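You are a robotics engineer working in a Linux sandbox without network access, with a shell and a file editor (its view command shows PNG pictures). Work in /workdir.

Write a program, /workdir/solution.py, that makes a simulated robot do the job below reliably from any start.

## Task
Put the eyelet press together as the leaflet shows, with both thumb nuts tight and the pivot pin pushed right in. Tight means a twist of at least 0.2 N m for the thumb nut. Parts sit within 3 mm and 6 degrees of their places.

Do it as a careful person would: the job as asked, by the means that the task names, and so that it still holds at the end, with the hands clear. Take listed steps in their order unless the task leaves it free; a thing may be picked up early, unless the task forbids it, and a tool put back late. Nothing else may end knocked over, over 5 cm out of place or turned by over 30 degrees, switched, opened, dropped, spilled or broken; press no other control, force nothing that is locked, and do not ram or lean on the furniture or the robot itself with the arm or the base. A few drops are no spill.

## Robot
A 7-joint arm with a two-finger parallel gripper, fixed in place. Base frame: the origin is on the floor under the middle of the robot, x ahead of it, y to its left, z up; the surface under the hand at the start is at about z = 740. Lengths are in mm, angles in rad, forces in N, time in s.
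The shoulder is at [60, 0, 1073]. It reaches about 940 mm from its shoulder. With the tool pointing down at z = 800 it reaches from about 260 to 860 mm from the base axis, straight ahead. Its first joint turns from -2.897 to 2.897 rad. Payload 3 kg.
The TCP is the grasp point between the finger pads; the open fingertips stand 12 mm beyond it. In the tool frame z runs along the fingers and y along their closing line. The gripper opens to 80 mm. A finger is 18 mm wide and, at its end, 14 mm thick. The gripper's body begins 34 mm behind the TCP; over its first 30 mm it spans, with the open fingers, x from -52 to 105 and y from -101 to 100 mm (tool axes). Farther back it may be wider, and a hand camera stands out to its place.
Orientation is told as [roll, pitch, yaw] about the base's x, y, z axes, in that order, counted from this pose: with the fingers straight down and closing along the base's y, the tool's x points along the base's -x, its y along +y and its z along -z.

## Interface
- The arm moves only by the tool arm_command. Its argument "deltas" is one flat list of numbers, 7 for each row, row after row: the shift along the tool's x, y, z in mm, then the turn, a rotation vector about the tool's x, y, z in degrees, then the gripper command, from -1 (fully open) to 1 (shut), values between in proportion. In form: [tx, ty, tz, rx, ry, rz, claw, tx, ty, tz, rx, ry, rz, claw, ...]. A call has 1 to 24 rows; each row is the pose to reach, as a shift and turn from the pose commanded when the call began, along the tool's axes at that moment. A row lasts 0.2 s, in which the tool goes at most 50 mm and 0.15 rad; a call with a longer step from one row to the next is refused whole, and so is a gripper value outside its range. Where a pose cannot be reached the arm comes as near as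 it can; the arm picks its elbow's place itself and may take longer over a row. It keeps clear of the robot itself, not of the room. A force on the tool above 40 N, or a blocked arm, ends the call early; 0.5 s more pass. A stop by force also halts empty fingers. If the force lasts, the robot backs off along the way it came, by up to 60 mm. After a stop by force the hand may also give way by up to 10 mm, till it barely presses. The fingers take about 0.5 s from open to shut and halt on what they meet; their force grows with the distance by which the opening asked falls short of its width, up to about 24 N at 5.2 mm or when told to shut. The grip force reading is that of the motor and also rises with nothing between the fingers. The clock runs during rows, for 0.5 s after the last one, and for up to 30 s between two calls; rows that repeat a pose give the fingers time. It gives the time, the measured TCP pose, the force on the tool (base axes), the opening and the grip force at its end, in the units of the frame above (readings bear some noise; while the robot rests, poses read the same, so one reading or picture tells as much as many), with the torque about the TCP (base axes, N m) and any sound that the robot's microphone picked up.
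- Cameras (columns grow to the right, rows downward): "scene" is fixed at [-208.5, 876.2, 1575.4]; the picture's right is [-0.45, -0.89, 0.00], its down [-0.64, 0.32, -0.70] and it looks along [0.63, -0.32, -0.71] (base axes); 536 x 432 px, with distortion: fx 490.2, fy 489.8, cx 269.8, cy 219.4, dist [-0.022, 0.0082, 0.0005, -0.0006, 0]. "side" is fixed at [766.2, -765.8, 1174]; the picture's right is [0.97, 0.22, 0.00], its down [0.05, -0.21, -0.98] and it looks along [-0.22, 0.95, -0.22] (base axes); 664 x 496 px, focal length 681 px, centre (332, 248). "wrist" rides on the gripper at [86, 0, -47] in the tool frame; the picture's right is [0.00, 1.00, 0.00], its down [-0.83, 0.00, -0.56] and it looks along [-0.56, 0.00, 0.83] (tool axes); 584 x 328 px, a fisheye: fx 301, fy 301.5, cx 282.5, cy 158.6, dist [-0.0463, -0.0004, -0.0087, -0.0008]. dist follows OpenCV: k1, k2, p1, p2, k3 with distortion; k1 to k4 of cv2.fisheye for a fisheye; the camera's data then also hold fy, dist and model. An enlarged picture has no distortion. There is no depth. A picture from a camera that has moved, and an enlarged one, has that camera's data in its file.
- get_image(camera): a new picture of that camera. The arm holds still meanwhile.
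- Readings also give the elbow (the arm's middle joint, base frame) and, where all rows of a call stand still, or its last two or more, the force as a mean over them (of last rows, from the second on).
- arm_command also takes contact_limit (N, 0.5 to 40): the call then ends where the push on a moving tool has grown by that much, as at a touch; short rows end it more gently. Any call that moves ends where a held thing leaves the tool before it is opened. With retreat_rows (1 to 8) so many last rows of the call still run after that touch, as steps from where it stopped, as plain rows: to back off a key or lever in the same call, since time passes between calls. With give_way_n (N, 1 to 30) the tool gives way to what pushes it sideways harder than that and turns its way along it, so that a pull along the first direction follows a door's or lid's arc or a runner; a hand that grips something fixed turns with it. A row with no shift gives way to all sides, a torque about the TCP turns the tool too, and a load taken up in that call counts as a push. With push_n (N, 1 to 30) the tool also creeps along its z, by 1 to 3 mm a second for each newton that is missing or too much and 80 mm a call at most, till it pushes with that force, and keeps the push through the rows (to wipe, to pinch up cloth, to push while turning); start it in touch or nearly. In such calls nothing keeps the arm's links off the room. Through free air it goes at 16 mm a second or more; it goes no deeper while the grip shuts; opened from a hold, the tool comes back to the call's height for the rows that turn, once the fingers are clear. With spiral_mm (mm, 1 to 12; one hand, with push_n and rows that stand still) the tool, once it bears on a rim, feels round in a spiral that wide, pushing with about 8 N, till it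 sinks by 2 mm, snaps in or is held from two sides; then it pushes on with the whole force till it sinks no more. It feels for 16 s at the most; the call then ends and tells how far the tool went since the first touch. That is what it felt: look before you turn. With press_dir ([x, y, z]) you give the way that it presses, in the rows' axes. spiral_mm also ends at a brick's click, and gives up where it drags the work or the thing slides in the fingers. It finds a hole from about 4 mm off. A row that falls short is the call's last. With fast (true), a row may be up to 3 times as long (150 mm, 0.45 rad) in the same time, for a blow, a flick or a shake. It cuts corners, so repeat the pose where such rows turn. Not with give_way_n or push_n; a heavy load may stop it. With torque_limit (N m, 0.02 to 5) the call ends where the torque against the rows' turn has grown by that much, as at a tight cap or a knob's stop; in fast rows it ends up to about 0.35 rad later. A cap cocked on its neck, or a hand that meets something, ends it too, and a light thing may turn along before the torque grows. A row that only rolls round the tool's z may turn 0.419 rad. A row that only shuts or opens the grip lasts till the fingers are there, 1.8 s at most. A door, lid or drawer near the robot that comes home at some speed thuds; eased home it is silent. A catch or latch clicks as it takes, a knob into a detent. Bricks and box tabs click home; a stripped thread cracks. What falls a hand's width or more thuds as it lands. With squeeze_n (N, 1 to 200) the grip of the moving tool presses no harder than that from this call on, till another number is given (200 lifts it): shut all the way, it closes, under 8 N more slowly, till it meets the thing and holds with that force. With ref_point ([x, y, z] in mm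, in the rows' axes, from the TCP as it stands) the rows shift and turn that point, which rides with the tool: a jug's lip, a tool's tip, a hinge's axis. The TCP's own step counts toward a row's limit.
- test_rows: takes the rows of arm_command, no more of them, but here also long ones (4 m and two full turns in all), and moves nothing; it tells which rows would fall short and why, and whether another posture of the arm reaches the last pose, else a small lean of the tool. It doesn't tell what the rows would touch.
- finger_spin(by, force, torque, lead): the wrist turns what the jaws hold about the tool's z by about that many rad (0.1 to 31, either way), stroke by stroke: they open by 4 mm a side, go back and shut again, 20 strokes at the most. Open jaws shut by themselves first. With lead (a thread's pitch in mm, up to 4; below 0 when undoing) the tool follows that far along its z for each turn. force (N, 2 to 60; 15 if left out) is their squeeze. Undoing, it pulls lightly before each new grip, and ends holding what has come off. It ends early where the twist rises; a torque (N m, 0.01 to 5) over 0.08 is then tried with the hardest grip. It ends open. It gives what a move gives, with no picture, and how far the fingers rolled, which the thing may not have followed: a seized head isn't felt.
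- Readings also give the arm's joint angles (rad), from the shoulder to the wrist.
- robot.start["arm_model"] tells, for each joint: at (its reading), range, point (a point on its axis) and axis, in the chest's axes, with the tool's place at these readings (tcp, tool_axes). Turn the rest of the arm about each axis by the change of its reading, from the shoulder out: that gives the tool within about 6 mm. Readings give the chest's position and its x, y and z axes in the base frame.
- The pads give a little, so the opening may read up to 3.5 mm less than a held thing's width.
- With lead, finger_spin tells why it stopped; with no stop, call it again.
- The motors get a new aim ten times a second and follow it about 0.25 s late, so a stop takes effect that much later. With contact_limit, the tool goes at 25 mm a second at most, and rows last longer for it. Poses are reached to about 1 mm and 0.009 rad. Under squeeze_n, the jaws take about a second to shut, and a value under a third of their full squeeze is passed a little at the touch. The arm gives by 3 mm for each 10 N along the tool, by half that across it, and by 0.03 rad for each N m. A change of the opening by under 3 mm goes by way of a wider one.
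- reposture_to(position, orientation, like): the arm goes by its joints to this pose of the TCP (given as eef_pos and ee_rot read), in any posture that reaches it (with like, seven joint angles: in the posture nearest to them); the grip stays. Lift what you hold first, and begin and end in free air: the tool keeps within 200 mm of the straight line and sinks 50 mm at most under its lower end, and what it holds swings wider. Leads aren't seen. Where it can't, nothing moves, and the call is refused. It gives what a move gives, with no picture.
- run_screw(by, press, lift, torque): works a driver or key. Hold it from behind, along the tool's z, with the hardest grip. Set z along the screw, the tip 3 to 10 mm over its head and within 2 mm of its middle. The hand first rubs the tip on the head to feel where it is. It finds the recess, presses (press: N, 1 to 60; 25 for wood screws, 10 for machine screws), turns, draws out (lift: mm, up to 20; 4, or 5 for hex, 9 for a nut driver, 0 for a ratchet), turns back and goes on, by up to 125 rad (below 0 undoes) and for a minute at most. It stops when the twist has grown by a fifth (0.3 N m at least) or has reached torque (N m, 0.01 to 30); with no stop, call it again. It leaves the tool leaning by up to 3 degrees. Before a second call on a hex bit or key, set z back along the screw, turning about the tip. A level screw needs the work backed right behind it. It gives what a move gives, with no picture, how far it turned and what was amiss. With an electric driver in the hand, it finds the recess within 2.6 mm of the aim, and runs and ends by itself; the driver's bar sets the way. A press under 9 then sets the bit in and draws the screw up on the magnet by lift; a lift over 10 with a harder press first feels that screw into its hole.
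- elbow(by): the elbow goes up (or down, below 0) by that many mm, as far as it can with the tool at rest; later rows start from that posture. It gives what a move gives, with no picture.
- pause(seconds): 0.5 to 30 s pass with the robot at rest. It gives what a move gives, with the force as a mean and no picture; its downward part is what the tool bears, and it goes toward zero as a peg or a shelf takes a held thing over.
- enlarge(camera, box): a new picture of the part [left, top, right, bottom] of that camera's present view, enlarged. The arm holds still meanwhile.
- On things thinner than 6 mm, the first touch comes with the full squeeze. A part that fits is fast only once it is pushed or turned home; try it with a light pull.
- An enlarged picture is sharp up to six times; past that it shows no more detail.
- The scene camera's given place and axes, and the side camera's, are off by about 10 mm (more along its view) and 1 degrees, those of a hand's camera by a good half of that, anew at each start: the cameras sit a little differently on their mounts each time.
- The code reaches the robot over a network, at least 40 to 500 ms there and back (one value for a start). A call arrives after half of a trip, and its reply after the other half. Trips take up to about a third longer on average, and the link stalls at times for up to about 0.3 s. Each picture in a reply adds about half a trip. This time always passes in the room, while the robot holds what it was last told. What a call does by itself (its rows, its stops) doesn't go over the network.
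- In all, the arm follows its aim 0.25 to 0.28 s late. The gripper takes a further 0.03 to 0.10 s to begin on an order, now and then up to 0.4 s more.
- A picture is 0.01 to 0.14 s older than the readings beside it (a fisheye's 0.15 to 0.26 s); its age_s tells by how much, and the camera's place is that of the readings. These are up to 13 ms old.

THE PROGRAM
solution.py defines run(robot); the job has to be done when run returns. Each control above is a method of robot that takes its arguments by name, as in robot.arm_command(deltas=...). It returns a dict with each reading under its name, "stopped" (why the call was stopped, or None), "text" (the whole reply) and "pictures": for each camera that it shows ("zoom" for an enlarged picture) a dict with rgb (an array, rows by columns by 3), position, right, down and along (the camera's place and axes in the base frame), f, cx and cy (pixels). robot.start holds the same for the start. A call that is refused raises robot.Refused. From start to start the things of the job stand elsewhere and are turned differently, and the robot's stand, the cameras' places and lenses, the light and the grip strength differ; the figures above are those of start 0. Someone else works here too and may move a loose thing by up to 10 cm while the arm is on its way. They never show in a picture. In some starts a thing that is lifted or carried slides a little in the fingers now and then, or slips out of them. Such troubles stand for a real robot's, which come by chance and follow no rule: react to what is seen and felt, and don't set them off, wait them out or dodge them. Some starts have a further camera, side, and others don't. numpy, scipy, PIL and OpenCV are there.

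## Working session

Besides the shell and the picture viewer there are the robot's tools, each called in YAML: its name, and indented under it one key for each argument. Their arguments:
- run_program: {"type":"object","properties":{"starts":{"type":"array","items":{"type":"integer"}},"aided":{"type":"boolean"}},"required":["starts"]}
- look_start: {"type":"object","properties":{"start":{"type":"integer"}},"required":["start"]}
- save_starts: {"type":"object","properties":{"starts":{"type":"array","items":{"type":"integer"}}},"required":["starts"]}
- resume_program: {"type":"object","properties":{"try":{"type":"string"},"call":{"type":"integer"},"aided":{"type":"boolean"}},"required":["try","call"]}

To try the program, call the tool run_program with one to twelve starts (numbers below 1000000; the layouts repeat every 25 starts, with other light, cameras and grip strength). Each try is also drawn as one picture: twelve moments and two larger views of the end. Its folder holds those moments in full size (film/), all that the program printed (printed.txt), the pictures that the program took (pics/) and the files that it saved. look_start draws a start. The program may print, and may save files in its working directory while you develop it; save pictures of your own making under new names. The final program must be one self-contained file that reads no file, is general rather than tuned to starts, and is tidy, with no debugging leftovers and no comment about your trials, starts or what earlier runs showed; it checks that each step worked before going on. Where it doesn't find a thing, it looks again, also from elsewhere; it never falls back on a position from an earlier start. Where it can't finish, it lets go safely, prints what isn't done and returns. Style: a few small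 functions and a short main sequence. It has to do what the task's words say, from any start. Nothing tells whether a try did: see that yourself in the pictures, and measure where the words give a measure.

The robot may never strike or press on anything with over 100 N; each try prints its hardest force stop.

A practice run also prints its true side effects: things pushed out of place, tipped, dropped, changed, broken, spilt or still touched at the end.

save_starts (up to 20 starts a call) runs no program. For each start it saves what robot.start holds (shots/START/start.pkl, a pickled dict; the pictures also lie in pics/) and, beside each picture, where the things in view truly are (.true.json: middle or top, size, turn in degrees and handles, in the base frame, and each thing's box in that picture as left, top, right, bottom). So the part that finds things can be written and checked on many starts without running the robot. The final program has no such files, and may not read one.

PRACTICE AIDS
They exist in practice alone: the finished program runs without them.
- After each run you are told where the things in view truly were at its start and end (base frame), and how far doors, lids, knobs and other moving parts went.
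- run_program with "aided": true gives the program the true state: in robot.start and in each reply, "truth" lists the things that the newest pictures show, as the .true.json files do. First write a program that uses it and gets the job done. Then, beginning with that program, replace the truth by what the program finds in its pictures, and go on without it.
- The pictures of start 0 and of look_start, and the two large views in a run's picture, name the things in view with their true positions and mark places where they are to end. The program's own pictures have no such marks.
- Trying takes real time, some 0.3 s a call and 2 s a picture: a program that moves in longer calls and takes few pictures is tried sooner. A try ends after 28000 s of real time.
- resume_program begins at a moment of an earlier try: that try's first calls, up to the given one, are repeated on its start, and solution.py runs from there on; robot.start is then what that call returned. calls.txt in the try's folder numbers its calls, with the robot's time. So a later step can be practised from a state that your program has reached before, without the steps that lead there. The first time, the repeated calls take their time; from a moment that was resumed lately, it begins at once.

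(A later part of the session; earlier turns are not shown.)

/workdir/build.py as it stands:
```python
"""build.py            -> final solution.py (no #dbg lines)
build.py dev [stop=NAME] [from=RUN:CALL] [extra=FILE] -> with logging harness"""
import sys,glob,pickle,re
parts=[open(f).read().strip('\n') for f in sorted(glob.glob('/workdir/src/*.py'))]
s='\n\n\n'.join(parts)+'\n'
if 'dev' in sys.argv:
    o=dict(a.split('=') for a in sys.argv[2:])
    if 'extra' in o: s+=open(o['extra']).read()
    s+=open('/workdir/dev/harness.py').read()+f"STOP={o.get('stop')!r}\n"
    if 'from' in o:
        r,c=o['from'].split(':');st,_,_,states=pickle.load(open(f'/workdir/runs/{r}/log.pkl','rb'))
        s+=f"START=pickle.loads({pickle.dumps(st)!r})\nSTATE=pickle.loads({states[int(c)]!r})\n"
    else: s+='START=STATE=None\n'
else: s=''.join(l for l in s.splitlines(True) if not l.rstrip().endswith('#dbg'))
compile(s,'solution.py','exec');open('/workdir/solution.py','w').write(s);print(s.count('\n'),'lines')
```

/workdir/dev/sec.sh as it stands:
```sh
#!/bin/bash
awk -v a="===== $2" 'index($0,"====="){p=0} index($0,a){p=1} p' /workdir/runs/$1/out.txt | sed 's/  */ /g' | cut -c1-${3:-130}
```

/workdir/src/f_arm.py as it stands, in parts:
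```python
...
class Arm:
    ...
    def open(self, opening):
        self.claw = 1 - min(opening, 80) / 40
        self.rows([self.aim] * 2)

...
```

```bash
cd /workdir && cat src/j_steps.py
```

```text
# ---------------------------------------------------------------- the steps

HOPS = np.concatenate([circle(r, 0, n=n) @ turn(Z, 40 * r)[:3, :3] for r, n in ((0, 2), (0.8, 4), (1.6, 8), (2.6, 12))])
STROKE, TIGHT, PLAY = 108, 0.2, 3


def reach_for(bench, move):
    """Brings the open fingers round the part, after a last look from just above it; gives its pose between them."""
    arm, name = bench.arm, move.part
    bench.go(shift(z=75) @ slanted(move.start @ move.grasp, *move.slant))
    view = bench.picture(apply(move.start, SHAPES[name].corners))
    T, score = fit(SHAPES[name], move.start, bench.screened([view], name), [6, 6, 0.1, 0.05, 0.05, 10], 3)
    show("last", name, [view], score, T, move.start)  #dbg
    if score < SEEN:
        raise Trouble("it is no longer where it was")
    spin = heading(move.start[:3, 0] @ T[:3, :3]) if name in ROUND else 0
    square = T @ turn(Z, spin) @ move.grasp
    tool, up = slanted(square, *move.slant), 22 * unit(Z - square[:3, 1] * square[2, 1])
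    arm.open(move.width + 2 * move.gap)
    arm.creep(shift(*up) @ tool)
    arm.settle(shift(*up) @ tool)
    arm.line(shift(*-up) @ arm.aim, 2, rest=1, contact_limit=4)
    miss = (inv(tool) @ arm.tool)[:3, 3]
    note("  down", miss)  #dbg
    if norm(miss) > 3.5:
        raise Trouble("the fingers did not get round it")
    return shift(-miss[0], 0, -miss[2]) @ inv(move.grasp)


def take(bench, move):
    """Picks the part up; where something overhangs it, it is drawn out to the side as well."""
    arm = bench.arm
    bench.tried.append(slanted(move.start @ move.grasp, *move.slant))
    bench.hold, bench.held = reach_for(bench, move), move.part
    del bench.poses[move.part]
    arm.shut(move.width)
    if arm.opening > move.width + 1.5 + abs(sum(move.slant)) / 3:
        let_go(bench)
        raise Trouble("it did not come square between the fingers")
    way_up = apply(move.start, SHAPES[move.part].corners)[:, None] + np.outer((40, 60, 80), Z)
    aside = -25 * unit(arm.aim[:2, 2]) * (distance(bench.things(), way_up).min() < 0)
    pull(bench, np.r_[aside, 40])
    note("  lifted", move.width, arm.opening, arm.reading["finger_force"], aside)  #dbg


def pull(bench, way, **options):
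    """Draws the held part this way; if it is caught, the hand goes back and lets go."""
    arm, start = bench.arm, bench.arm.aim
    if not arm.line(shift(*way) @ start, 4, contact_limit=14, **options) and norm(arm.force) > 12:
        arm.line(start, 2, contact_limit=5)
        let_go(bench)
        raise Trouble("it is caught")


def let_go(bench, way=Z):
    arm = bench.arm
    bench.poses[bench.held], bench.held = arm.tool @ bench.hold, None
    arm.open(arm.load + 2 * GAP)
    arm.line(shift(*30 * way) @ arm.aim, 4)


def set_down(bench, place):
    """Lowers the held part onto the table till it touches, and lets go."""
    arm, name = bench.arm, bench.held
    clear = 30 if bench.measure_hold() else 120
    bench.tried.append(place @ inv(bench.hold))
    bench.go(shift(z=clear + 20) @ place @ inv(bench.hold), clear)
    bench.measure_hold()
    tool = place @ inv(bench.hold)
    if arm.line(shift(z=5) @ tool, 4, rest=1, contact_limit=5):
        arm.settle(shift(z=5) @ tool)
    arm.line(shift(z=tool[2, 3] - arm.tool[2, 3] - 1.5) @ arm.aim, 0.5, rest=1, contact_limit=2.5)
    note("  set down", (inv(place) @ arm.tool @ bench.hold)[:3, 3])  #dbg
    let_go(bench)
    bench.upset.add(name)


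def check_hold(bench):
    if not bench.measure_hold():
        raise Trouble("it sits badly in the fingers")


def bring(bench, spin):
    """Carries the held part to just before its seat, and lines it up by sight."""
    arm, name = bench.arm, bench.held
    anchor, length = SEATS[name].on, SEATS[name].length

    def tool(back):
        return seat(bench, name) @ spin @ shift(z=length + back) @ inv(bench.hold)

    def points():
        return apply(bench.poses[anchor], SHAPES[anchor].points[::3])

    def merit(T):
        sight, way = bench.sight(anchor, points(), T), inv(T) @ tool(10)
        return min(sight, 0.75) - 2 * (sight < 0.25) - norm(way[:3, 3]) / 1200 - 0.6 * norm(rotvec(way))

    bench.tried.append(tool(0))
    lookouts = [shift(z=up) @ tool(10) @ shift(0, aside) for up in (25, 50, 90, 150) for aside in (0, -70, 70, -140, 140)]
    lookouts += [bench.viewpoint(points().mean(0), yaw, 5) @ shift(0, aside) for yaw in (-60, 0, 60) for aside in (-120, 120)]
    bench.go_to_best(lookouts, merit)
    if not bench.measure_press(anchor, bench.picture(points()), FLAT, 5):
        bench.find_press()
    check_hold(bench)
    bench.approach(bench.over(tool(10), None, tool(10)[2, 3] + 25 - bench.table)[0])
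    arm.creep(tool(10))
    if bench.sight(anchor, points(), arm.tool) > 0.3:
        bench.measure_press(anchor, bench.picture(points()), [0.3, 0.3, 0.02, 0.01, 0.01, 0.2], 1.8)
    check_hold(bench)
    arm.creep(tool(2))
    arm.settle(tool(2), apply(bench.hold, (0, 0, SHAPES[name].corners[:, 2].min())))


def height(bench):
    """How far the held part still has to go to its seat."""
    return (inv(seat(bench, bench.held)) @ bench.arm.tool @ bench.hold)[2, 3]


def sink(bench, force):
    """Presses the held part toward its seat till it goes no further."""
    before = np.inf
    while height(bench) < before - 0.8 and height(bench) > -4:
        before = height(bench)
        inside = before < SEATS[bench.held].length - 3
        bench.arm.press(-seat(bench, bench.held)[:3, 2], force, int(np.clip(before, 6, 24)) if inside else 7)
        note("  sink", (inv(seat(bench, bench.held)) @ bench.arm.tool @ bench.hold)[:3, 3], bench.arm.force @ seat(bench, bench.held)[:3, :3], angle(seat(bench, bench.held)[:3, 2], (bench.arm.tool @ bench.hold)[:3, 2]))  #dbg


def uncocked(bench, tool, unloaded):
    """The tool pose turned about the held part so as to give in to a torque that binds it."""
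    origin = bench.hold[:3, 3]
    torque = (bench.arm.torque_about(origin) - unloaded) @ tool[:3, :3]
    note("  uncock", torque)  #dbg
    return tool @ shift(*origin) @ turn(unit(torque), 2 * ramp(norm(torque), 0.15, 0.5)) @ shift(*-origin)


def feel_in(bench):
    """Slides the held part into its seat; where it catches, it backs off and tries a little to the side."""
    arm, axes, slack = bench.arm, seat(bench, bench.held)[:3, :3], SEATS[bench.held].slack
    middle, level, hops, unloaded = arm.aim, height(bench) - 2, list(HOPS[1:]), arm.torque_about(bench.hold[:3, 3])
    while hops:
        sink(bench, 4)
        if not -3.5 < height(bench) < slack and (height(bench) < level - 3 or len(hops) % 6 == 0):
            bench.measure_hold()
        if height(bench) < -3.5:
            raise Trouble("it went past its seat")
        if height(bench) < slack:
            return
        back = pose(middle[:3, :3], arm.tool[:3, 3] + 2 * axes[:, 2])
        if height(bench) < level - 3:
            middle, level, hops = back, height(bench), list(HOPS[1:])
        arm.line(back, 1)
        middle = uncocked(bench, middle, unloaded)
        arm.line(shift(*axes @ hops.pop(0)) @ middle, 0.7, contact_limit=3)
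    raise Trouble("it does not go in")


def is_seated(bench, name, short=PLAY):
    """Looks whether the part sits in its place, or at most so many mm short of it."""
    for again in (False, True):
        if again:
            bench.find_press()
        T = seat(bench, name)
        views = bench.look_twice(name, T)
        U, score = max((fit(SHAPES[name], T @ shift(z=z), views, [2, 2, 2, 1, 1, 1], 3) for z in range(0, short - 2, 3)),
                       key=lambda found: found[1])
        show("seated", name, views, score, U, T, T)  #dbg
        off = apply(U - T, SHAPES[name].middle) @ T[:3, :3]
        if score > SEEN and norm(off[:2]) < PLAY and -5 < off[2] < short and angle(U[:3, 2], T[:3, 2]) < 6:
            bench.poses[name] = T @ shift(z=off[2] * (short > PLAY))
            return True
    bench.upset.add(name)
    return False


def free_hand(bench):
    """After a mishap: notes where a lost part has gone, or puts down the one that is still held."""
    arm, name = bench.arm, bench.held
    T = arm.tool @ bench.hold
    if arm.is_empty:
        bench.poses[name] = shift(z=-gap_under(SHAPES[name], T, bench.scene(name))) @ T
        bench.held, arm.load = None, 0
        bench.upset.add(name)
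        return
    if norm((inv(seat(bench, name)) @ T)[:2, 3]) < 15 and height(bench) < SEATS[name].length + 10:
        way = (SEATS[name].length + 10 - height(bench)) * seat(bench, name)[:3, 2]
        pull(bench, way, give_way_n=2)
    costs, places = ways_to_rest(bench, name, inv(bench.hold)[None], np.array([arm.load]), range(len(RESTS[name])), True)
    set_down(bench, places[0, costs.argmin()])


def put_in(bench, name):
    """Makes one move toward getting the part in, or a nut onto its thread; tells whether it is there."""
    short = 12 if "nut" in name else PLAY
    if name in bench.poses and norm((bench.poses[name] - seat(bench, name))[:2, 3]) < 20 and is_seated(bench, name, short):
        return True
    bench.locate(name)
    move = plan(bench, name)
    if move.part != name:
        bench.locate(move.part)
        move = plan(bench, name)
    take(bench, move)
    if not move.to_seat:
        set_down(bench, move.goal)
        return False
    bring(bench, move.goal)
    feel_in(bench)
    let_go(bench, seat(bench, name)[:3, 2])
    return is_seated(bench, name, short)


def twist(arm, start, degrees, pace, squeeze, torque):
    """Grips the nut anew and turns it; tells whether it withstood this torque, and the push that the nut gave."""
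    arm.claw = 1 - 34 / 40
    arm.line(start, wait=1, rest=1, roll=8 if arm.reading["stopped"] else 20)
    arm.claw, free = 1, arm.force
    arm.rows([start], squeeze_n=squeeze)
    arm.line(start @ turn(Z, degrees) @ shift(z=PITCH * degrees / 360), roll=pace, torque_limit=torque)
    note("  twist", torque, np.degrees(rotvec(inv(start) @ arm.tool))[2], arm.force - free, arm.opening, arm.reading["wrist_torque"][2])  #dbg
    return "torque" in (arm.reading["stopped"] or ""), arm.force - free


def tighten(bench, name):
    """Runs the nut down in strokes that keep the fingers off the lever's bracket; tells whether it is tight."""
    arm, grasp = bench.arm, shift(z=16) @ DOWN
    ends = [arm.postures([bench.poses[name] @ turn(Z, side + a) @ grasp for a in (-54, 0, 54)])[:, 6] for side in (0, 180)]
    nut = bench.poses[name] @ turn(Z, 180 * np.nan_to_num(np.abs(ends - arm.limits[:, 6].mean()).max(1), nan=9).argmin())
    reach_for(bench, Move(name, nut, grasp, 26, (0, 0), 5, None, True))
    start, lowest, arm.load = arm.aim @ turn(Z, -STROKE / 2), (seat(bench, name) @ grasp)[2, 3], 0
    for _ in range(40):
        snug, push = twist(arm, start, STROKE, 15, 12, 0.12)
        if snug:
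            break
        start = shift(*0.06 * push[:2], max(-PITCH * STROKE / 360, lowest - start[2, 3])) @ start
    tight, _ = twist(arm, start, 70, 3, 200, 1.1 * TIGHT)
    twist(arm, start, 70, 3, 200, 2 * TIGHT)
    arm.open(36)
    arm.line(shift(z=30) @ arm.aim, 4)
    return tight and is_seated(bench, name)


def assemble(bench, name):
    return put_in(bench, name) and ("nut" not in name or tighten(bench, name))


def persist(step, bench, name):
    """Repeats a step till it has worked, a dozen times or for half an hour at the most; tells whether it has."""
    bench.tried.clear()
    until = bench.arm.reading["time_s"] + 1800
    for _ in range(12):
        try:
            if bench.held:
                free_hand(bench)
            if step(bench, name):
                return True
        except (Trouble, bench.robot.Refused) as trouble:
            print(f"{name}: {trouble}")
            note("TROUBLE", name, trouble)  #dbg
        if bench.arm.reading["time_s"] > until:
            break
    return False


def withdraw(bench, _):
    bench.arm.line(shift(z=max(bench.table + 300 - bench.arm.aim[2, 3], 0)) @ bench.arm.aim, 15)
    return True


def run(robot):
    bench = Bench(robot)
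    for name in SEATS:
        checkpoint(bench, name)  #dbg
        if name in bench.built: continue  #dbg
        if not persist(assemble, bench, name):
            print("Not done:", ", ".join(part for part in SEATS if part not in bench.built))
            break
        bench.built.append(name)
    persist(withdraw, bench, "hand")
```

```bash
cd /workdir && cat src/f_arm.py && diff -r /tmp/src_v8 src | head -150
```

```text
# ---------------------------------------------------------------- the arm

class Trouble(Exception):
    """A step did not work."""


class Arm:
    """Moves the tool and keeps track of the pose that was commanded."""

    def __init__(self, robot):
        self.robot, self.reading, self.claw, self.bias = robot, robot.start, -1.0, np.eye(4)
        self.aim, self.load = self.tool, 0.0
        model = robot.start["arm_model"]
        self.zero, self.limits = np.array(model["at"]), np.array(model["range"]).T
        self.axes, self.pivots = unit(np.array(model["axis"])), np.array(model["point"])
        self.chest = pose(np.transpose(robot.start["chest axes"]), robot.start["chest position"])
        self.flange = pose(Rotation.from_matrix(np.transpose(model["tool_axes"])).as_matrix(), model["tcp"])
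        self.shoulder = apply(self.chest, self.pivots[0])

    @property
    def tool(self):
        axes = Rotation.from_euler("xyz", self.reading["ee_rot"]).as_matrix()
        return pose(axes, self.reading["eef_pos"]) @ DOWN @ self.bias

    @property
    def joints(self):
        return np.array(self.reading["joint angles"])

    @property
    def opening(self):
        return self.reading["grip_width"]

    @property
    def force(self):
        return np.array(self.reading["wrist_force"])

    @property
    def is_empty(self):
        """Whether the fingers have shut further than their load would let them."""
        return self.claw == 1 and self.opening < self.load - 5

    def torque_about(self, point):
        """The torque on the tool (N m) about a point that rides with it."""
        return self.reading["wrist_torque"] - np.cross(self.tool[:3, :3] @ point, self.force) / 1000

    def forward(self, q):
        """For rows of joint angles: the tool's poses, and each joint's axes and places."""
        R, p = np.tile(self.chest[:3, :3], (len(q), 1, 1)), np.tile(self.chest[:3, 3], (len(q), 1))
        axes, pivots = [], []
        for axis, pivot, a in zip(self.axes, self.pivots, (q - self.zero).T[:, :, None, None]):
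            axes.append(R @ axis)
            pivots.append(R @ pivot + p)
            K = np.cross(np.eye(3), axis)
            R = R @ (np.eye(3) + np.sin(a) * K + (1 - np.cos(a)) * (K @ K))
            p = pivots[-1] - R @ pivot
        T = np.tile(np.eye(4), (len(q), 1, 1))
        T[:, :3, :3], T[:, :3, 3] = R, p
        return T @ self.flange, np.array(axes), np.array(pivots)

    def forearm(self, q):
        """Points along the core of the wrist and the forearm, for rows of joint angles."""
        _, axes, pivots = self.forward(q)
        return np.stack([pivots[5] + share * (pivots[3] - pivots[5]) + side * (1 - share) * axes[5]
                         for share in (0, 0.2, 0.4, 0.6) for side in (-70, 0, 70)], 1)

    def postures(self, tools, like=None, margin=0.14):
        """Elbow-up joint angles for each tool pose, so far inside the joints' ranges; NaN where there are none."""
        tools, middle = np.array(tools), self.limits[:, 6].mean()
        q = np.zeros((len(tools), 7)) + ([0, 0.4, 0, 1.7, 0, 0.9, 0] if like is None else like)
        if like is None:
            q[:, 0] = np.arctan2(*(tools[:, :2, 3] - 200 * tools[:, :2, 2] - self.shoulder[:2]).T[::-1])
            q[:, 6] = q[:, 0] - np.arctan2(-tools[:, 1, 0] - tools[:, 0, 1], tools[:, 1, 1] - tools[:, 0, 0])
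        low, high = self.limits + [[margin], [-margin]]
        low[3] = 0.48 + margin
        for k in range(40):
            wish, q = q, np.clip(q, low, high)
            if like is None and k < 10:
                q[:, 6] = wish[:, 6] = (wish[:, 6] - middle + np.pi) % (2 * np.pi) - np.pi + middle
            T, axes, pivots = self.forward(q)
            J = np.concatenate([np.cross(axes, T[:, :3, 3] - pivots) / 300, axes], 2).transpose(1, 2, 0)
            J *= (q == wish)[:, None]
            twist = Rotation.from_matrix(tools[:, :3, :3] @ T[:, :3, :3].transpose(0, 2, 1)).as_rotvec()
            error = np.c_[(tools[:, :3, 3] - T[:, :3, 3]) / 300, twist]
            ease = np.zeros_like(q)
            ease[:, 2] = -0.4 * q[:, 2] * (k < 28)
            rest = error[..., None] - J @ ease[..., None]
            Jt = J.transpose(0, 2, 1)
            step = ease + (Jt @ np.linalg.solve(J @ Jt + 1e-3 * np.eye(6), rest))[..., 0]
            q = q + step / np.maximum(1, norm(step, axis=1, keepdims=True) / 0.5)
        q[(norm(error, axis=1) > 1e-3) | (np.abs(q[:, 2] * np.sin(q[:, 1])) > 0.45)] = np.nan
        return q

    def swing(self, T, q):
        """Goes by the joints; where the robot finds no way for that, it is led along the same path."""
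        orientation = Rotation.from_matrix((T @ DOWN)[:3, :3]).as_euler("xyz")
        try:
            reading = self.robot.reposture_to(position=T[:3, 3].tolist(), orientation=orientation.tolist(), like=q.tolist())
        except self.robot.Refused:
            path = np.linspace(self.joints, q, int(np.abs(q - self.joints) @ (25, 25, 25, 20, 10, 10, 10)) + 3)
            return self.rows([*self.forward(path)[0][1:-1], T])
        return self.arrived(T, reading)

    def arrived(self, T, reading):
        self.reading = reading
        short = reading["stopped"] or "out of reach" in reading["text"]
        self.aim = self.tool if short else T
        if self.is_empty:
            raise Trouble("it is not in the fingers")
        return not short

    def rows(self, poses, **options):
        """Runs through the poses; tells whether it got to the last."""
        for part in (poses[k:k + 24] for k in range(0, len(poses), 24)):
            steps = [inv(self.aim) @ T for T in part]
            deltas = [float(v) for D in steps for v in (*D[:3, 3], *np.degrees(rotvec(D)), self.claw)]
            if not self.arrived(part[-1], self.robot.arm_command(deltas=deltas, **options)):
                return False
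        return True

    def line(self, T, step=25.0, roll=6.0, wait=0, rest=0, **options):
        """Goes straight to T by so many mm and degrees a row, with still rows before and after."""
        D = inv(self.aim) @ T
        n = int(max(norm(D[:3, 3]) / step, np.degrees(norm(rotvec(D))) / roll)) + 1
        way = [between(self.aim, T, (k + 1) / n) for k in range(n)]
        return self.rows([self.aim] * wait + way + [T] * rest, **options)

    def creep(self, T):
        """Goes slowly to T, where nothing should be in the way."""
        if not self.line(T, 4, rest=1, contact_limit=5) and norm(self.tool[:3, 3] - T[:3, 3]) > 3:
            raise Trouble("something is in the way")

    def settle(self, T, tip=(0, 0, 0)):
        """Corrects the aim till a point that rides with the tool is where it would be at T."""
        for gain in (0.8, 0.6, 0.5, 0.4):
            miss, twist = apply(T, tip) - apply(self.tool, tip), rotvec(inv(self.tool) @ T)
            if norm(miss) < 0.55 and norm(twist) < 0.012:
                break
            about = shift(*tip) @ nudge([0, 0, 0, *twist * (norm(twist) > 0.008)]) @ inv(shift(*tip))
            self.rows([shift(*gain * miss) @ self.aim @ about] * 2)

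    def press(self, way, force, rows):
        """Pushes this way with so many newtons, and gives way to the sides meanwhile."""
        self.rows([self.aim] * rows, push_n=force, give_way_n=1.5, press_dir=(way @ self.aim[:3, :3]).tolist())
        self.aim = self.tool

    def open(self, opening):
        self.claw = 1 - min(opening, 80) / 40
        self.rows([self.aim] * 2)

    def shut(self, width):
        """Shuts the fingers on a thing of this width; from now on each move checks that it is still there."""
        self.claw, self.load = 1, width
        self.rows([self.aim] * 3, squeeze_n=200)
diff -r /tmp/src_v8/f_arm.py src/f_arm.py
42a43,46
>     def torque_about(self, point):
>         """The torque on the tool (N m) about a point that rides with it."""
>         return self.reading["wrist_torque"] - np.cross(self.tool[:3, :3] @ point, self.force) / 1000
> 
diff -r /tmp/src_v8/j_steps.py src/j_steps.py
43c43
<     arm.line(shift(*aside, 40) @ arm.aim, 4)
---
>     pull(bench, np.r_[aside, 40])
46a47,55
> def pull(bench, way, **options):
>     """Draws the held part this way; if it is caught, the hand goes back and lets go."""
>     arm, start = bench.arm, bench.arm.aim
>     if not arm.line(shift(*way) @ start, 4, contact_limit=14, **options) and norm(arm.force) > 12:
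>         arm.line(start, 2, contact_limit=5)
>         let_go(bench)
>         raise Trouble("it is caught")
> 
> 
120a130,137
> def uncocked(bench, tool, unloaded):
>     """The tool pose turned about the held part so as to give in to a torque that binds it."""
>     origin = bench.hold[:3, 3]
>     torque = (bench.arm.torque_about(origin) - unloaded) @ tool[:3, :3]
>     note("  uncock", torque)  #dbg
>     return tool @ shift(*origin) @ turn(unit(torque), 2 * ramp(norm(torque), 0.15, 0.5)) @ shift(*-origin)
> 
> 
123,125c140,141
<     arm, axes = bench.arm, seat(bench, bench.held)[:3, :3]
<     square, level, hops = arm.aim[:3, :3], height(bench) - 2, list(HOPS[1:])
<     middle = arm.aim[:3, 3]
---
>     arm, axes, slack = bench.arm, seat(bench, bench.held)[:3, :3], SEATS[bench.held].slack
>     middle, level, hops, unloaded = arm.aim, height(bench) - 2, list(HOPS[1:]), arm.torque_about(bench.hold[:3, 3])
128c144
<         if not -3.5 < height(bench) < SEATS[bench.held].slack and (height(bench) < level - 3 or len(hops) % 6 == 0):
---
>         if not -3.5 < height(bench) < slack and (height(bench) < level - 3 or len(hops) % 6 == 0):
132c148
<         if height(bench) < SEATS[bench.held].slack:
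---
>         if height(bench) < slack:
133a150
>         back = pose(middle[:3, :3], arm.tool[:3, 3] + 2 * axes[:, 2])
135,137c152,155
<             middle, level, hops = arm.tool[:3, 3] + 2 * axes[:, 2], height(bench), list(HOPS[1:])
<         arm.line(pose(square, arm.tool[:3, 3] + 2 * axes[:, 2]), 1)
<         arm.line(pose(square, middle + axes @ hops.pop(0)), 0.7, contact_limit=3)
---
>             middle, level, hops = back, height(bench), list(HOPS[1:])
>         arm.line(back, 1)
>         middle = uncocked(bench, middle, unloaded)
>         arm.line(shift(*axes @ hops.pop(0)) @ middle, 0.7, contact_limit=3)
170c188
<         arm.line(shift(*way) @ arm.aim, 3, give_way_n=2)
---
>         pull(bench, way, give_way_n=2)
```

```bash
cd /workdir && ls runs | tail -12 && sh dev/sec.sh 032_start1039 gauge 200 2>/dev/null | head -70; sed -n 92,145p runs/032_start1039/calls.txt | cut -c1-150
```

```text
027_start116
027_start122
032_start1004
032_start1013
032_start1015
032_start1018
032_start1022
032_start1039
032_start1060
032_start112
032_start115
032_start122
95 217s ===== gauge real 416
102 229s [12] locate gauge score 0.54 moved [ 0.1 -0.32 -0.34] [ 0.22 0.54 -0.07]
102 229s plan gauge seat cost 4.81 4.39 2.23 slant (0, 0) 6.0 28.0 at [-65.04 0. 32.8 ] z [-0.17 0. -0.98] x [-0.98 0. 0.17]
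105 241s [13] last gauge score 0.51 moved [0.36 0.97 0.1 ] [ 0.03 -0.01 -0.03]
112 255s down [-0.33 -0.39 0.94]
114 259s lifted 28.0 27.4 29.0 [0. 0.]
118 267s [14] press base score 0.4 moved [0.11 0.34 0.02] [ 0.01 -0. -0.05]
119 267s [15] hold gauge score 0.27 moved [-0.32 -0.15 0.29] [0.21 0.96 0.09]
122 275s [16] hold gauge score 0.32 moved [ 0.07 0.04 -0.11] [ 0.08 0. -0.04]
125 281s sink [ 0.26 -0.02 95.54] [ 0.53 0.63 -0.5 ] 0.13
126 287s sink [ 0.21 0.01 54.84] [ 0.7 -0.11 0.5 ] 0.13
127 293s sink [ 0.05 -0.13 21.8 ] [ 0.09 0.56 -0. ] 0.82
128 298s sink [ 0.03 -0.44 15.77] [-0.91 0.57 0.6 ] 1.22
129 301s sink [-0.28 -1.67 14.67] [1.06 0.41 4.7 ] 1.44
130 305s sink [-0.5 -1.66 14.47] [0.64 1.33 2.9 ] 1.48
131 305s [17] hold gauge score 0.26 moved [-0.16 0.1 -0.21] [-0.04 -0.03 -0.08]
134 312s sink [-0.61 0.03 14.23] [ 0.64 -0.02 4.9 ] 0.62
135 312s [18] hold gauge score 0.25 moved [-0.08 -0.29 -2.13] [ 0.03 -1.73 0.24]
138 319s sink [-0.2 -0.1 15.84] [-0.01 1.72 3.5 ] 1.97
141 326s sink [-0.5 -1.49 15.25] [ 0.5 -1.36 2.6 ] 2.08
144 332s sink [-1.13 -1.08 14.98] [ 1.48 -1.52 2.9 ] 1.72
147 339s sink [-1.21 -0.3 14.77] [-0.18 2.47 2.8 ] 1.48
150 345s sink [-0.93 -0.33 13.4 ] [-0.15 -0.47 3.6 ] 1.73
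151 349s sink [-0.93 -0.33 13.4 ] [0.2 0.4 3.6] 1.73
154 355s sink [-1.03 -0.17 13.13] [-0.85 -0.36 3.7 ] 1.72
155 355s [19] hold gauge score 0.23 moved [ 0.11 0.07 -5.33] [-0.05 -4.44 -0.05]
158 363s sink [ 0.45 -0.95 16.9 ] [1.09 0.55 1.8 ] 6.13
159 367s sink [ 0.35 -1.35 16.18] [2.49 1.68 1.2 ] 6.32
162 374s sink [ 0.33 -0.63 15.17] [-0.46 0.29 4.5 ] 6.35
163 378s sink [ 0.23 -0.9 14.48] [-0.61 -0.69 3.4 ] 6.36
166 384s sink [ 0.2 -0.47 14.1 ] [-2.34 0.16 3.8 ] 6.29
169 390s sink [ 0.37 -1.56 13.74] [0.68 0.25 3.2 ] 6.28
172 396s sink [ 0.21 -1.6 13.4 ] [-1. -1.34 3.4 ] 6.19
175 403s sink [-0.5 -0.02 13.13] [0.36 1.38 4.1 ] 6.06
176 403s [20] hold gauge score 0.2 moved [-0.16 0.02 -0.23] [-0. -0. -0.01]
179 410s sink [ 0.01 -0.41 13.25] [-0.29 0.91 3.9 ] 6.08
182 416s sink [-0.15 0.12 13.24] [-0.24 -0.17 4.5 ] 6.08
185 422s sink [-0.1 0.22 13.07] [-0.59 0.81 3.8 ] 6.03
188 428s sink [ 0.12 -0.11 12.41] [ 0.79 -0.41 3.8 ] 6.22
191 434s sink [ 0.05 -0.63 11.15] [-1.36 -1.36 3.3 ] 6.25
192 437s sink [ 0.09 -0.36 10.12] [-2.96 -0.17 3.5 ] 6.31
193 440s sink [ 0.1 -0.36 9.62] [-1.6 0.33 3. ] 6.31
194 440s [21] hold gauge score 0.2 moved [-0.16 -0.19 -0.21] [-0.01 -0.01 0.16]
197 446s sink [ 0.08 -0.75 8.48] [-1.77 -0.29 2.8 ] 6.39
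198 448s sink [-0. -0.8 8.28] [-2.21 0.5 1.9 ] 6.39
199 448s [22] hold gauge score 0.21 moved [-0.09 -0.18 -0.01] [-0.03 -0. 0.15]
202 454s sink [ 0.01 -1.19 8.28] [ 0.45 -0.28 3. ] 6.41
205 460s sink [-0.18 -0.76 8.47] [0.96 0.21 4.6 ] 6.42
208 465s sink [-0.46 -1.63 8.11] [0.04 1.14 4. ] 6.22
211 470s sink [-0.59 -1.98 7.98] [ 1.37 -0.36 2.2 ] 6.16
214 475s sink [-0.58 -1.26 8.04] [-0.21 0.47 2.7 ] 6.16
217 480s sink [-0.58 -1.13 7.96] [-0.26 0.19 3.3 ] 6.08
218 480s [23] hold gauge score 0.21 moved [-0.18 0.16 -0.12] [-0.03 -0. -0.13]
221 486s sink [-0.27 -0.37 7.85] [0.4 0.3 3.9] 6.13
224 492s sink [-0.27 -0.16 7.77] [-1.02 0.38 2.8 ] 6.08
227 496s sink [-0.25 -0.14 7.84] [-0.67 -0.6 5.1 ] 6.14
230 501s sink [-0.27 -0.14 7.77] [0.29 0.46 3.4 ] 6.09
233 506s sink [-0.37 0.01 7.84] [0.68 0.25 4.2 ] 6.14
236 511s sink [-0.45 -0.99 7.71] [ 0.91 -0.57 3.7 ] 6.03
237 511s [24] hold gauge score 0.2 moved [-0.09 -0.03 -0.03] [ 0.02 -0.01 0.02]
240 518s sink [-0.39 -1.4 7.78] [-1.05 -1.62 2.3 ] 5.88
243 523s sink [-0.36 -0.66 7.67] [0.6 1.55 3.3 ] 5.83
246 528s sink [-0.38 -0.65 7.77] [-0.53 -0.63 3.2 ] 5.82
249 533s sink [-0.4 -0.81 7.77] [-0.54 0.23 4.8 ] 5.82
252 538s sink [-0.38 -0.65 7.77] [0.04 0.28 3.2 ] 5.82
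255 543s sink [-0.38 -0.51 7.77] [1.2 0.39 4.3 ] 5.82
256 543s [25] hold gauge score 0.19 moved [-0.14 0.04 -0.08] [-0.01 -0. -0.03]
259 549s sink [-0.08 -0.53 7.87] [-2.3 -1.42 4. ] 5.94
262 554s sink [-1.15 0.06 7.96] [-0.37 -0.51 1.6 ] 5.96
265 559s sink [-1.28 -0.18 7.76] [1.13 0.83 3.3 ] 5.95
92 211.7 s arm_command
93 215.3 s reposture_to
94 216.8 s arm_command
95 217.1 s enlarge
96 218.4 s arm_command
97 222.3 s reposture_to
98 223.5 s arm_command
99 223.8 s enlarge
100 228.1 s reposture_to
101 229.3 s arm_command
102 229.6 s enlarge
103 235.9 s reposture_to
104 241.1 s arm_command
105 241.4 s enlarge
106 243.0 s arm_command
107 246.8 s arm_command
108 248.0 s arm_command
109 249.2 s arm_command
110 250.4 s arm_command
111 251.6 s arm_command
112 254.8 s arm_command
113 256.4 s arm_command
114 259.3 s arm_command
115 261.8 s arm_command
116 264.3 s reposture_to
117 266.9 s arm_command
118 267.2 s enlarge
119 267.7 s enlarge
120 273.0 s arm_command
121 275.4 s arm_command
122 275.7 s enlarge
123 277.9 s arm_command
124 279.2 s arm_command
125 281.4 s arm_command
126 287.0 s arm_command
127 292.6 s arm_command
128 297.6 s arm_command
129 301.4 s arm_command
130 305.0 s arm_command
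131 305.3 s enlarge
132 307.1 s arm_command
133 308.1 s arm_command
134 311.8 s arm_command
135 312.1 s enlarge
136 313.9 s arm_command
137 315.1 s arm_command
138 318.9 s arm_command
139 320.3 s arm_command
140 322.1 s arm_command
141 326.0 s arm_command
142 327.4 s arm_command
143 328.7 s arm_command
144 332.5 s arm_command
145 333.9 s arm_command
```

```bash
cd /workdir && cat src/h_bench.py
```

```text
# ---------------------------------------------------------------- moving over the bench, and looking at it

FAR, NEAR, TALLEST = 290, 185, 140
SWEEPS = ((660, 22, (-38, -19, 0, 19, 38)), (520, 22, (56, 28, 0, -28, -56)), (730, 15, (-28, -9, 9, 28)))


class Bench:
    """What the robot knows of the things on the table, and how it finds that out."""

    def __init__(self, robot):
        self.robot, self.arm, self.mount, self.table = robot, Arm(robot), MOUNT.copy(), 740.0
        self.poses, self.built, self.upset, self.held, self.hold = {}, [], set(), None, None
        self.lens, scene = robot.start["pictures"]["wrist"], robot.start["pictures"]["scene"]
        self.ahead = heading(scene["position"] + scene["along"] * (self.table - scene["position"][2]) / scene["along"][2])
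        self.on_table, self.tried, self.wood = [self.arm.tool[:3, 3]], [], np.zeros(3, np.float32)
        # The camera's place on the hand as its pictures give it; a difference under 1 mm is the readings' noise.
        offset = apply(inv(self.arm.tool @ MOUNT), self.lens["position"])
        self.given_mount = MOUNT @ shift(*offset * (np.abs(offset) > 1))

    def things(self, *but):
        return [(SHAPES[name], T) for name, T in self.poses.items() if name not in but]

    def scene(self, name):
        """What is around this thing."""
        return Scene(self.things(name), self.table, self.things("leaflet", *RESTS))

    def relief(self, around, *but):
        return Relief(self.things(*but), self.table, around[:3, 3])

    def hand(self, tool):
        """The fingers and their load at this tool pose."""
        load = {self.held: (SHAPES[self.held], tool @ self.hold)} if self.held else {}
        return {"fingers": (hand_shape(round(self.arm.opening) - 4, False), tool), **load}

    def room(self, postures):
        """How far the arm and its load keep from the things in each posture, and how high they are over the table."""
        points = hand_shape(80).points[::12]
        if self.held:
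            points = np.r_[points, apply(self.hold, SHAPES[self.held].points[::8])]
        points = np.array([apply(T, points) for T in self.arm.forward(postures)[0]])
        gaps = [distance(self.things(), p) - thick for p, thick in ((points, 0), (self.arm.forearm(postures), 55))]
        return np.concatenate(gaps, 1).min(1), points[..., 2].min(1) - self.table

    def over(self, T, q, height):
        """The pose at this height over T, drawn in or lowered as far as the reach requires, and its posture."""
        rise = max(self.table + height - T[2, 3], 0)
        tools = [shift(*-inward * up * rise * unit(T[:2, 3]), up * rise) @ T
                 for up, inward in product((1, 0.8, 0.6, 0.4), (0, 0.1, 0.25, 0.5, -0.25))]
        return next(((U, p) for U, p in zip(tools, self.arm.postures(tools, q, 0.07)) if np.isfinite(p[0])), (T, q))

    def go(self, T, clear=20):
        """Goes up, across by the joints so many mm clear of all things, and slowly down to T."""
        arm, goal = self.arm, self.arm.postures([T], None, 0.07)[0]
        if np.isnan(goal[0]):
            raise Trouble("it is out of reach")
        for height in range(190, 431, 30):
            (A, start), (B, end) = self.over(arm.aim, arm.joints, height), self.over(T, goal, height)
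            gap, level = self.room(np.linspace(start, end, 30))
            if gap.min() > clear and level.min() > TALLEST + clear:
                break
        if A[2, 3] > arm.aim[2, 3] + 3:
            arm.line(A, 20)
        if not self.held and arm.claw > -1:
            arm.open(80)
        stages = np.linspace(arm.joints, end, int(np.abs(end - arm.joints)[:6].max() / 1.2) + 2)[1:]
        for U, q in zip([*arm.forward(stages)[0][:-1], B], stages):
            if not arm.swing(U, q):
                raise Trouble("the arm was stopped")
        arm.creep(T)

    def approach(self, T):
        """Creeps straight to T where that way is free, and else goes over the top."""
        postures = self.arm.postures([between(self.arm.aim, T, share) for share in np.linspace(0, 1, 15)], None, 0.07)
        gaps = self.room(np.nan_to_num(postures))[0]
        if np.abs(np.diff([self.arm.joints, *postures], axis=0)[:, 3:]).max() < 0.15 and gaps.min() > min(gaps[-1], 10) - 1:
            self.arm.creep(T)
        else:
            self.go(T)

    def picture(self, points=None):
        """A view of the hand camera: enlarged on these points, or else as wide as it is high."""
        lens, size = self.lens, np.array(self.lens["rgb"].shape[1::-1])
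        middle, half = np.array([lens["cx"], lens["cy"]]), size[1] / 2
        if points is not None:
            K = np.array([[lens["f"], 0, lens["cx"]], [0, lens["fy"], lens["cy"]], [0, 0, 1]])
            local = np.maximum(apply(inv(self.arm.tool @ self.mount), points), (-np.inf, -np.inf, 1))[None]
            px = cv2.fisheye.projectPoints(local, np.zeros(3), np.zeros(3), K, np.array(lens["dist"]))[0][0].clip(0, size)
            middle, half = (px.min(0) + px.max(0)) / 2, np.clip(np.ptp(px, axis=0).max() / 2 + 14, 28, half)
        middle = np.clip(middle, half, size - half)
        shot = self.robot.enlarge(camera="wrist", box=np.r_[middle - half, middle + half].astype(int).tolist())
        shot = shot["pictures"]["zoom"]
        axes = Rotation.from_matrix(np.c_[shot["right"], shot["down"], shot["along"]]).as_matrix()
        tool = pose(axes, shot["position"]) @ inv(self.given_mount)
        self.arm.bias = self.arm.bias @ inv(self.arm.tool) @ tool
        view = View(shot, tool, self.mount, self.wood, wide=points is None)
        view.opening = self.arm.opening  #dbg
        view.hand = self.hand(tool)
        return view

    def screened(self, views, name):
        """The views, each knowing what may stand in front of this thing."""
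        for view in views:
            view.screens = self.things(name) + [thing for key, thing in view.hand.items() if key != name]
        return views

    def viewpoint(self, spot, yaw, pitch, height=FAR):
        R = turn(Z, heading(spot) + yaw) @ turn(Y, pitch) @ DOWN
        eye, sight = (R @ self.mount)[:3, 3], (R @ self.mount)[:3, 2]
        return shift(*spot - eye + sight * (self.table + height + eye[2] - spot[2]) / sight[2]) @ R

    def viewpoints(self, spot, heights=(FAR,)):
        return [self.viewpoint(spot, *way) for way in product(range(-120, 121, 20), (-25, -10, 5, 20), heights)]

    def sight(self, name, points, tool):
        """The share of these points of a thing that would show from this tool pose."""
        camera = tool @ self.mount
        x, y, z = np.abs(apply(inv(camera), points).T)
        covered = hidden(points, camera[:3, 3], self.things(name) + list(self.hand(tool).values()))
        return np.mean((x < z) & (y < 0.55 * z) & ~covered)

    def go_to_best(self, tools, merit):
        """Goes to the best of these poses that the arm can take with room to spare."""
        postures = self.arm.postures(tools)
        fit_for_it = np.isfinite(postures[:, 0]) & (self.room(np.nan_to_num(postures))[0] > 22)
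        if not fit_for_it.any():
            raise Trouble("there is no place to look from")
        self.go(max(np.array(tools)[fit_for_it], key=merit))

    def look_at(self, name, T, unlike=None, wide=False):
        """Goes to where the thing shows best, from another side than in the view given, and takes a picture."""
        points = apply(T, SHAPES[name].points[::3])
        spot = points.mean(0)

        def merit(tool):
            eye = apply(tool, self.mount[:3, 3])
            apart = 0 if unlike is None else min(angle(eye - spot, unlike.camera[:3, 3] - spot), 45)
            slant = abs(angle(eye - spot, Z) - 29) + abs(angle(tool[:2, 0], -spot[:2]) - 55) / 4
            return apart / 100 + self.sight(name, points, tool) - slant / 300 - tool[2, 3] / 700

        small = name in ROUND and not wide and spot[2] < self.table + 60
        self.go_to_best(self.viewpoints(spot, (FAR, NEAR)[:1 + small]), merit)
        return self.picture(None if wide else np.concatenate(points[:, None] + circle(8 * (name in self.upset), 0, n=8)))

    def look_twice(self, name, T, wide=False):
        first = self.look_at(name, T, None, wide)
        return self.screened([first, self.look_at(name, T, first, wide)], name)

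    def sweep(self, reach, pitch, azimuths):
        views = []
        for azimuth in azimuths:
            self.go(turn(Z, self.ahead + azimuth) @ shift(reach, 0, self.table + 360) @ turn(Y, pitch) @ DOWN)
            views.append(self.picture())
        return views

    def candidates(self, name, views):
        """Likely (score, pose) of a thing in wide views, best first; an upset part may lie any way up."""
        found = [f for rest in rests(name)[:None if name in self.upset else 1]
                 for f in search(name, rest, self.screened(views, name), self.scene(name)) if f[0] > 0.05]
        found = sorted(found, key=lambda f: -f[0])[:10]
        note("search", name, [(round(float(s), 2), *T[:3, 3].astype(int).tolist()) for s, T in found])  #dbg
        return found

    def inspect(self, name, poses):
        """Looks closely at the likely poses of a part, place by place, till one is beyond doubt."""
        found, twin = [], LOOKALIKES.get(name)
        while len(poses) and best(found)[0] < SURE:
            here = norm((poses - poses[0]) @ np.r_[SHAPES[name].middle, 1], axis=1) < 10 + SHAPES[name].half.max() / 3
            views = self.screened([self.look_at(name, poses[0])], name)
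            score, T = examine(name, poses[here], views, self.scene(name), name in self.upset)
            show("identify", name, views, score, T)  #dbg
            if twin in (None, *self.poses) or score > examine(twin, [T], views, self.scene(name), twin in self.upset)[0]:
                found.append((score, T))
            poses = poses[~here]
        return best(found)

    def identify(self, name, views):
        """Finds a thing in wide views; where that leaves doubt about a part, it looks more closely."""
        found = self.candidates(name, views)
        score, T = best(found)
        rivals = any(other > 0.65 * score for other, _ in found[1:])
        if name in RESTS and (score < 0.2 or rivals or name in ("die", "spring", *self.upset)):
            score, T = self.inspect(name, np.array([T for _, T in found]))
            score -= LIKELY
        if score > 0:
            self.poses[name] = T

    def survey(self, wanted):
        """Finds all things anew, looking from further places while something is missing."""
        self.poses = {name: T for name, T in self.poses.items() if self.built and name in self.built + ["base"]}
        views = []
        for sweep in SWEEPS:
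            views += self.sweep(*sweep)
            self.wood[:] = np.median([view.hues[:, ::4, ::4] for view in views[1:4]], (0, 2, 3))
            for name in sorted(LANDMARKS, key=lambda name: name in self.upset):
                if name not in self.poses and name != self.held and (name == "base" or "base" in self.poses):
                    self.identify(name, views)
                    if name == "leaflet" and np.array_equal(self.mount, MOUNT):
                        self.calibrate()
            if len(self.poses) + bool(self.held) == len(SHAPES) or self.built and wanted in self.poses:
                break
            self.upset |= set(RESTS) - set(self.poses)
        self.on_table += [p for name, T in self.poses.items() for p in apply(T, SHAPES[name].corners[::3])]
        scene_shot(self, views)  #dbg

    def calibrate(self):
        """Measures how the hand camera sits on its mount, and with it the base and the table's height."""
        base, views = self.poses.pop("base"), []
        for yaw, pitch in ((-80, 5), (-20, 20), (0, -10), (80, 5)):
            wish = self.viewpoint(apply(base, 45 * Z), yaw, pitch)
            self.go_to_best(self.viewpoints(apply(base, 45 * Z)), lambda tool: -norm(rotvec(inv(wish) @ tool)))
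            views.append(self.picture(apply(base, SHAPES["base"].corners)))
        fingers = [self.picture(apply(self.arm.tool, [(9, 36 * side, 14), (-9, 56 * side, -10)])) for side in (-1, 1)]
        for also, reach in (([], 12), ([], 7), (fingers, 4)):
            base = calibrate(self.mount, base, self.screened(views, "base"), also, reach)
        scores = [fit(SHAPES["base"], base, [view], FLAT, 1)[1] for view in views]
        note("mount", self.mount[:3, 3] - MOUNT[:3, 3], base[2, 3], np.array(scores))  #dbg
        if min(scores) < SEEN:
            self.mount[:] = MOUNT
            raise Trouble("the base could not be measured")
        self.poses["base"], self.table = base, base[2, 3]

    def locate(self, name):
        """Measures a loose part from two sides; if it seems gone, looks for it nearby and then everywhere."""
        last, found = self.poses.get(name), []
        for scope in ("there", "nearby", "everywhere"):
            if scope == "nearby" and last is not None:
                self.upset.add(name)
                self.identify(name, self.look_twice(name, last, wide=True))
            if scope == "everywhere":
                self.survey(name)
            if name in self.poses:
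                T = self.poses.pop(name)
                views = self.look_twice(name, T)
                found.append(examine(name, [T], views, self.scene(name), name in self.upset))
                show("locate", name, views, *found[-1], T)  #dbg
            if best(found)[0] > (LIKELY + SURE) / 2:
                break
        if best(found)[0] < SEEN:
            raise Trouble("it is not to be seen")
        self.poses[name] = levelled(name, best(found)[1])

    def measure_hold(self):
        """Measures how the part sits between the fingers; tells whether it could be seen."""
        shape = SHAPES[self.held]
        view, = self.screened([self.picture(apply(self.arm.tool @ self.hold, shape.corners))], self.held)
        score, T = fit_held(shape, view.tool @ self.hold, view, 0.08 if self.held == "spring" else 0.025)
        show("hold", self.held, [view], score, T, view.tool @ self.hold, view.tool)  #dbg
        if score > SEEN / 2:
            self.hold = inv(view.tool) @ T
        return score > SEEN / 2

    def measure_press(self, anchor, view, spread, reach):
        """Measures where the base or the head stands, and with it all that is built; tells whether it is there."""
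        was = self.poses[anchor]
        T, score = fit(SHAPES[anchor], was, self.screened([view], anchor), spread, reach)
        show("press", anchor, [view], score, T, was, was)  #dbg
        if score > 0.7 * SEEN:
            self.move_press(T @ inv(was))
        return score > 0.7 * SEEN

    def move_press(self, D):
        for name in ["base"] + self.built:
            self.poses[name] = D @ self.poses[name]

    def find_press(self):
        """Measures the press anew, and looks for it if it is no longer in its place."""
        top = "head" if "head" in self.built else "base"
        for _ in range(2):
            if self.measure_press(top, self.look_at(top, self.poses[top]), FLAT, 9):
                return
            views = self.sweep(*SWEEPS[0])
            for view in views:
                view.screens = list(view.hand.values())
            for _, T in search(top, np.eye(4), views, Scene([], self.poses[top][2, 3], []))[:1]:
                self.move_press(T @ inv(self.poses[top]))
        raise Trouble("the press is not to be seen")

    def free_spots(self):
        """Two places within easy reach that are on the table and as far from all things as may be."""
        spots = np.array([apply(turn(Z, self.ahead + a), (r, 0, self.table + 2))
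                          for r in range(440, 701, 15) for a in range(-50, 51, 2)])
        hull = cv2.convexHull(np.float32(self.on_table)[:, None, :2].copy())
        within = np.array([cv2.pointPolygonTest(hull, spot[:2].tolist(), True) for spot in spots])
        merit = np.min([distance(self.things(), spots), within + 70, 0 * within + 120], 0)
        merit -= np.abs(norm(spots[:, :2], axis=1) - 560) / 20
        first = spots[merit.argmax()]
        second = spots[np.argmax(merit - 1e3 * (norm(spots - first, axis=1) < 120))]
        return [shift(*spot[:2], self.table) for spot in (first, second)]
```

```bash
cd /workdir && cat > /tmp/mkextra.py <<'EOF'
import pickle,sys,numpy as np
run,fit,name,load,body=sys.argv[1],int(sys.argv[2]),sys.argv[3],sys.argv[4],sys.argv[5]
st,log,fits,states=pickle.load(open(f'/workdir/runs/{run}/log.pkl','rb'))
f=[x for x in fits if x[0]==fit][0]
hold=np.linalg.inv(f[3][0]['tool'])@f[5]
print(f"""
import pickle
_put=put_in
FIRST=[1]
def put_in(bench,name):
    if FIRST:
        FIRST.pop();arm=bench.arm
        bench.poses,bench.hold=pickle.loads({pickle.dumps((f[7],hold))!r});bench.held={name!r};arm.claw=1;arm.load={load};arm.aim=arm.tool
        {body}
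    return _put(bench,name)
""")
EOF
python /tmp/mkextra.py 032_start1039 16 gauge 28 'feel_in(bench);let_go(bench, seat(bench, name)[:3, 2]);return is_seated(bench, name)' > /tmp/extra1.py
python build.py dev stop=head from=032_start1039:95 extra=/tmp/extra1.py; sed -n 270,282p runs/032_start1039/calls.txt; grep -n "hold gauge" runs/032_start1039/out.txt | tail -3
```

```text
1711 lines
270 566.6 s arm_command
271 568.8 s arm_command
272 570.2 s arm_command
273 572.0 s arm_command
274 577.6 s arm_command
275 580.8 s arm_command
276 581.4 s enlarge
277 583.7 s arm_command
278 585.9 s reposture_to
279 589.7 s arm_command
280 590.3 s enlarge
281 592.5 s arm_command
282 595.2 s reposture_to
110:280 590s [27] hold gauge score 0.1 moved [-0.27 -0.04  1.13] [ 0.07 -1.88  0.01]
112:284 599s [28] hold gauge score 0.14 moved [0.1  0.12 0.28] [-0.07 -0.01 -0.08]
114:288 608s [29] hold gauge score 0.12 moved [0.06 0.02 0.1 ] [-0.05 -0.01 -0.01]
```

resume_program:
  try: "032_start1039"
  call: 124
  aided: true

```text
start 1039: the program ran to its end; ended at 413 s after 58 calls; force stops 0; side effects: none; picture: runs/033_start1039/film.png
truly, at the start (base frame, mm): press base middle [461.0, 427.0, 801.0], turned 54.0 degrees; lower die middle [625.0, 202.0, 754.0], turned -101.0 degrees; edge gauge middle [609.0, 567.0, 757.0], turned 80.0 degrees; column block middle [422.0, 650.0, 771.0], turned -62.0 degrees; press head middle [331.0, 657.0, 780.0], turned -54.0 degrees; return spring middle [528.0, 344.0, 751.0], turned -157.0 degrees; press ram middle [686.0, 85.0, 749.0], turned 77.0 degrees; press lever middle [783.0, 331.0, 809.0], turned -45.0 degrees; pivot pin middle [732.0, 279.0, 752.0], turned -45.0 degrees; thumb nut middle [623.0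, 320.0, 752.0], turned -48.0 degrees; thumb nut middle [720.0, 201.0, 752.0], turned -168.0 degrees; wide cream tray middle [331.0, 657.0, 746.0], turned -54.0 degrees
truly, at the end (base frame, mm): press base middle [461.0, 427.0, 801.0], turned 54.0 degrees; lower die middle [423.0, 374.0, 775.0], turned -3.0 degrees; edge gauge middle [480.0, 454.0, 775.0], turned 54.0 degrees; column block middle [496.0, 475.0, 791.0], turned -126.0 degrees; press head middle [331.0, 657.0, 780.0], turned -54.0 degrees; return spring middle [528.0, 344.0, 751.0], turned -157.0 degrees; press ram middle [686.0, 85.0, 749.0], turned 77.0 degrees; press lever middle [783.0, 331.0, 809.0], turned -45.0 degrees; pivot pin middle [732.0, 279.0, 752.0], turned -45.0 degrees; thumb nut middle [623.0, 320.0, 752.0], turned -48.0 degrees; thumb nut middle [720.0, 201.0, 752.0], turned -168.0 degrees; narrow cream tray middle [706.0, 303.0, 762.0], turned -45.0 degrees; wide cream tray middle [331.0, 657.0, 746.0], turned -54.0 degrees
```

```bash
cd /workdir && cut -c1-170 runs/033_start1039/out.txt | head -50; grep -n "hold gauge" runs/032_start1039/out.txt | sed -n 11,13p
```

```text
0 0s ===== gauge real 211
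1 281s   sink [-0.29  0.89 94.94] [-0.31 -0.6  -0.9 ] 0.19
2 287s   sink [-0.52  0.67 54.84] [ 0.17 -0.74 -0.5 ] 0.19
3 293s   sink [-0.35  0.67 22.56] [-0.48  0.15 -0.1 ] 0.62
4 298s   sink [-0.14  0.69  7.51] [-1.3  -0.08  1.6 ] 2.05
5 300s   sink [-0.24  0.5   2.75] [-4.7   0.17 -0.2 ] 2.33
6 302s   sink [-0.12  0.42  2.68] [-0.78  0.05  2.2 ] 2.45
16 319s [0] seated gauge score 0.51 moved [-0.11  0.18 -0.5 ] [ 0.21  0.02 -0.03]
16 319s ===== column real 256
22 331s [1] locate column score 0.46 moved [ 0.54 -0.09 -0.04] [0.   0.   0.28]
22 331s plan column seat cost 2.47 0.0 2.15 slant (0, 0) 6.0 34 at [ 0.  0. 54.] z [ 0.  0. -1.] x [-1.  0.  0.]
25 342s [2] last column score 0.59 moved [-0.32  0.58 -0.04] [ 0.02  0.01 -0.38]
32 356s   down [0.37 1.04 0.21]
34 360s   lifted 34 33.8 29.1 [-0. -0.]
38 366s [3] press base score 0.37 moved [-0.63  0.04  0.02] [ 0.   -0.    0.04]
39 366s [4] hold column score 0.54 moved [-0.38 -0.17 -0.03] [ 0.34 -0.19 -0.15]
42 374s [5] hold column score 0.55 moved [-0.05 -0.03  0.  ] [ 0.08 -0.08  0.05]
44 379s   sink [ 1.15 -0.3  89.52] [ 0.77  0.3  -2.8 ] 0.21
45 385s   sink [ 1.32 -0.23 49.82] [ 0.63 -0.53 -3.7 ] 0.21
46 390s   sink [ 1.17 -0.4   9.32] [-0.01  0.35 -5.  ] 0.21
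47 393s   sink [ 0.9  -0.37  0.52] [-2.03  0.76  2.1 ] 0.21
48 395s   sink [ 0.81 -0.23  0.52] [ 0.12 -1.52 -0.2 ] 0.29
58 413s [6] seated column score 0.55 moved [ 0.05 -0.04 -1.27] [-0.24 -0.11 -0.08]
58 413s ===== head real 358
58 413s end real 358
101:256 543s [25] hold gauge score 0.19 moved [-0.14  0.04 -0.08] [-0.01 -0.   -0.03]
108:276 581s [26] hold gauge score 0.15 moved [0.05 0.03 0.27] [-0.06 -0.03 -0.02]
110:280 590s [27] hold gauge score 0.1 moved [-0.27 -0.04  1.13] [ 0.07 -1.88  0.01]
```

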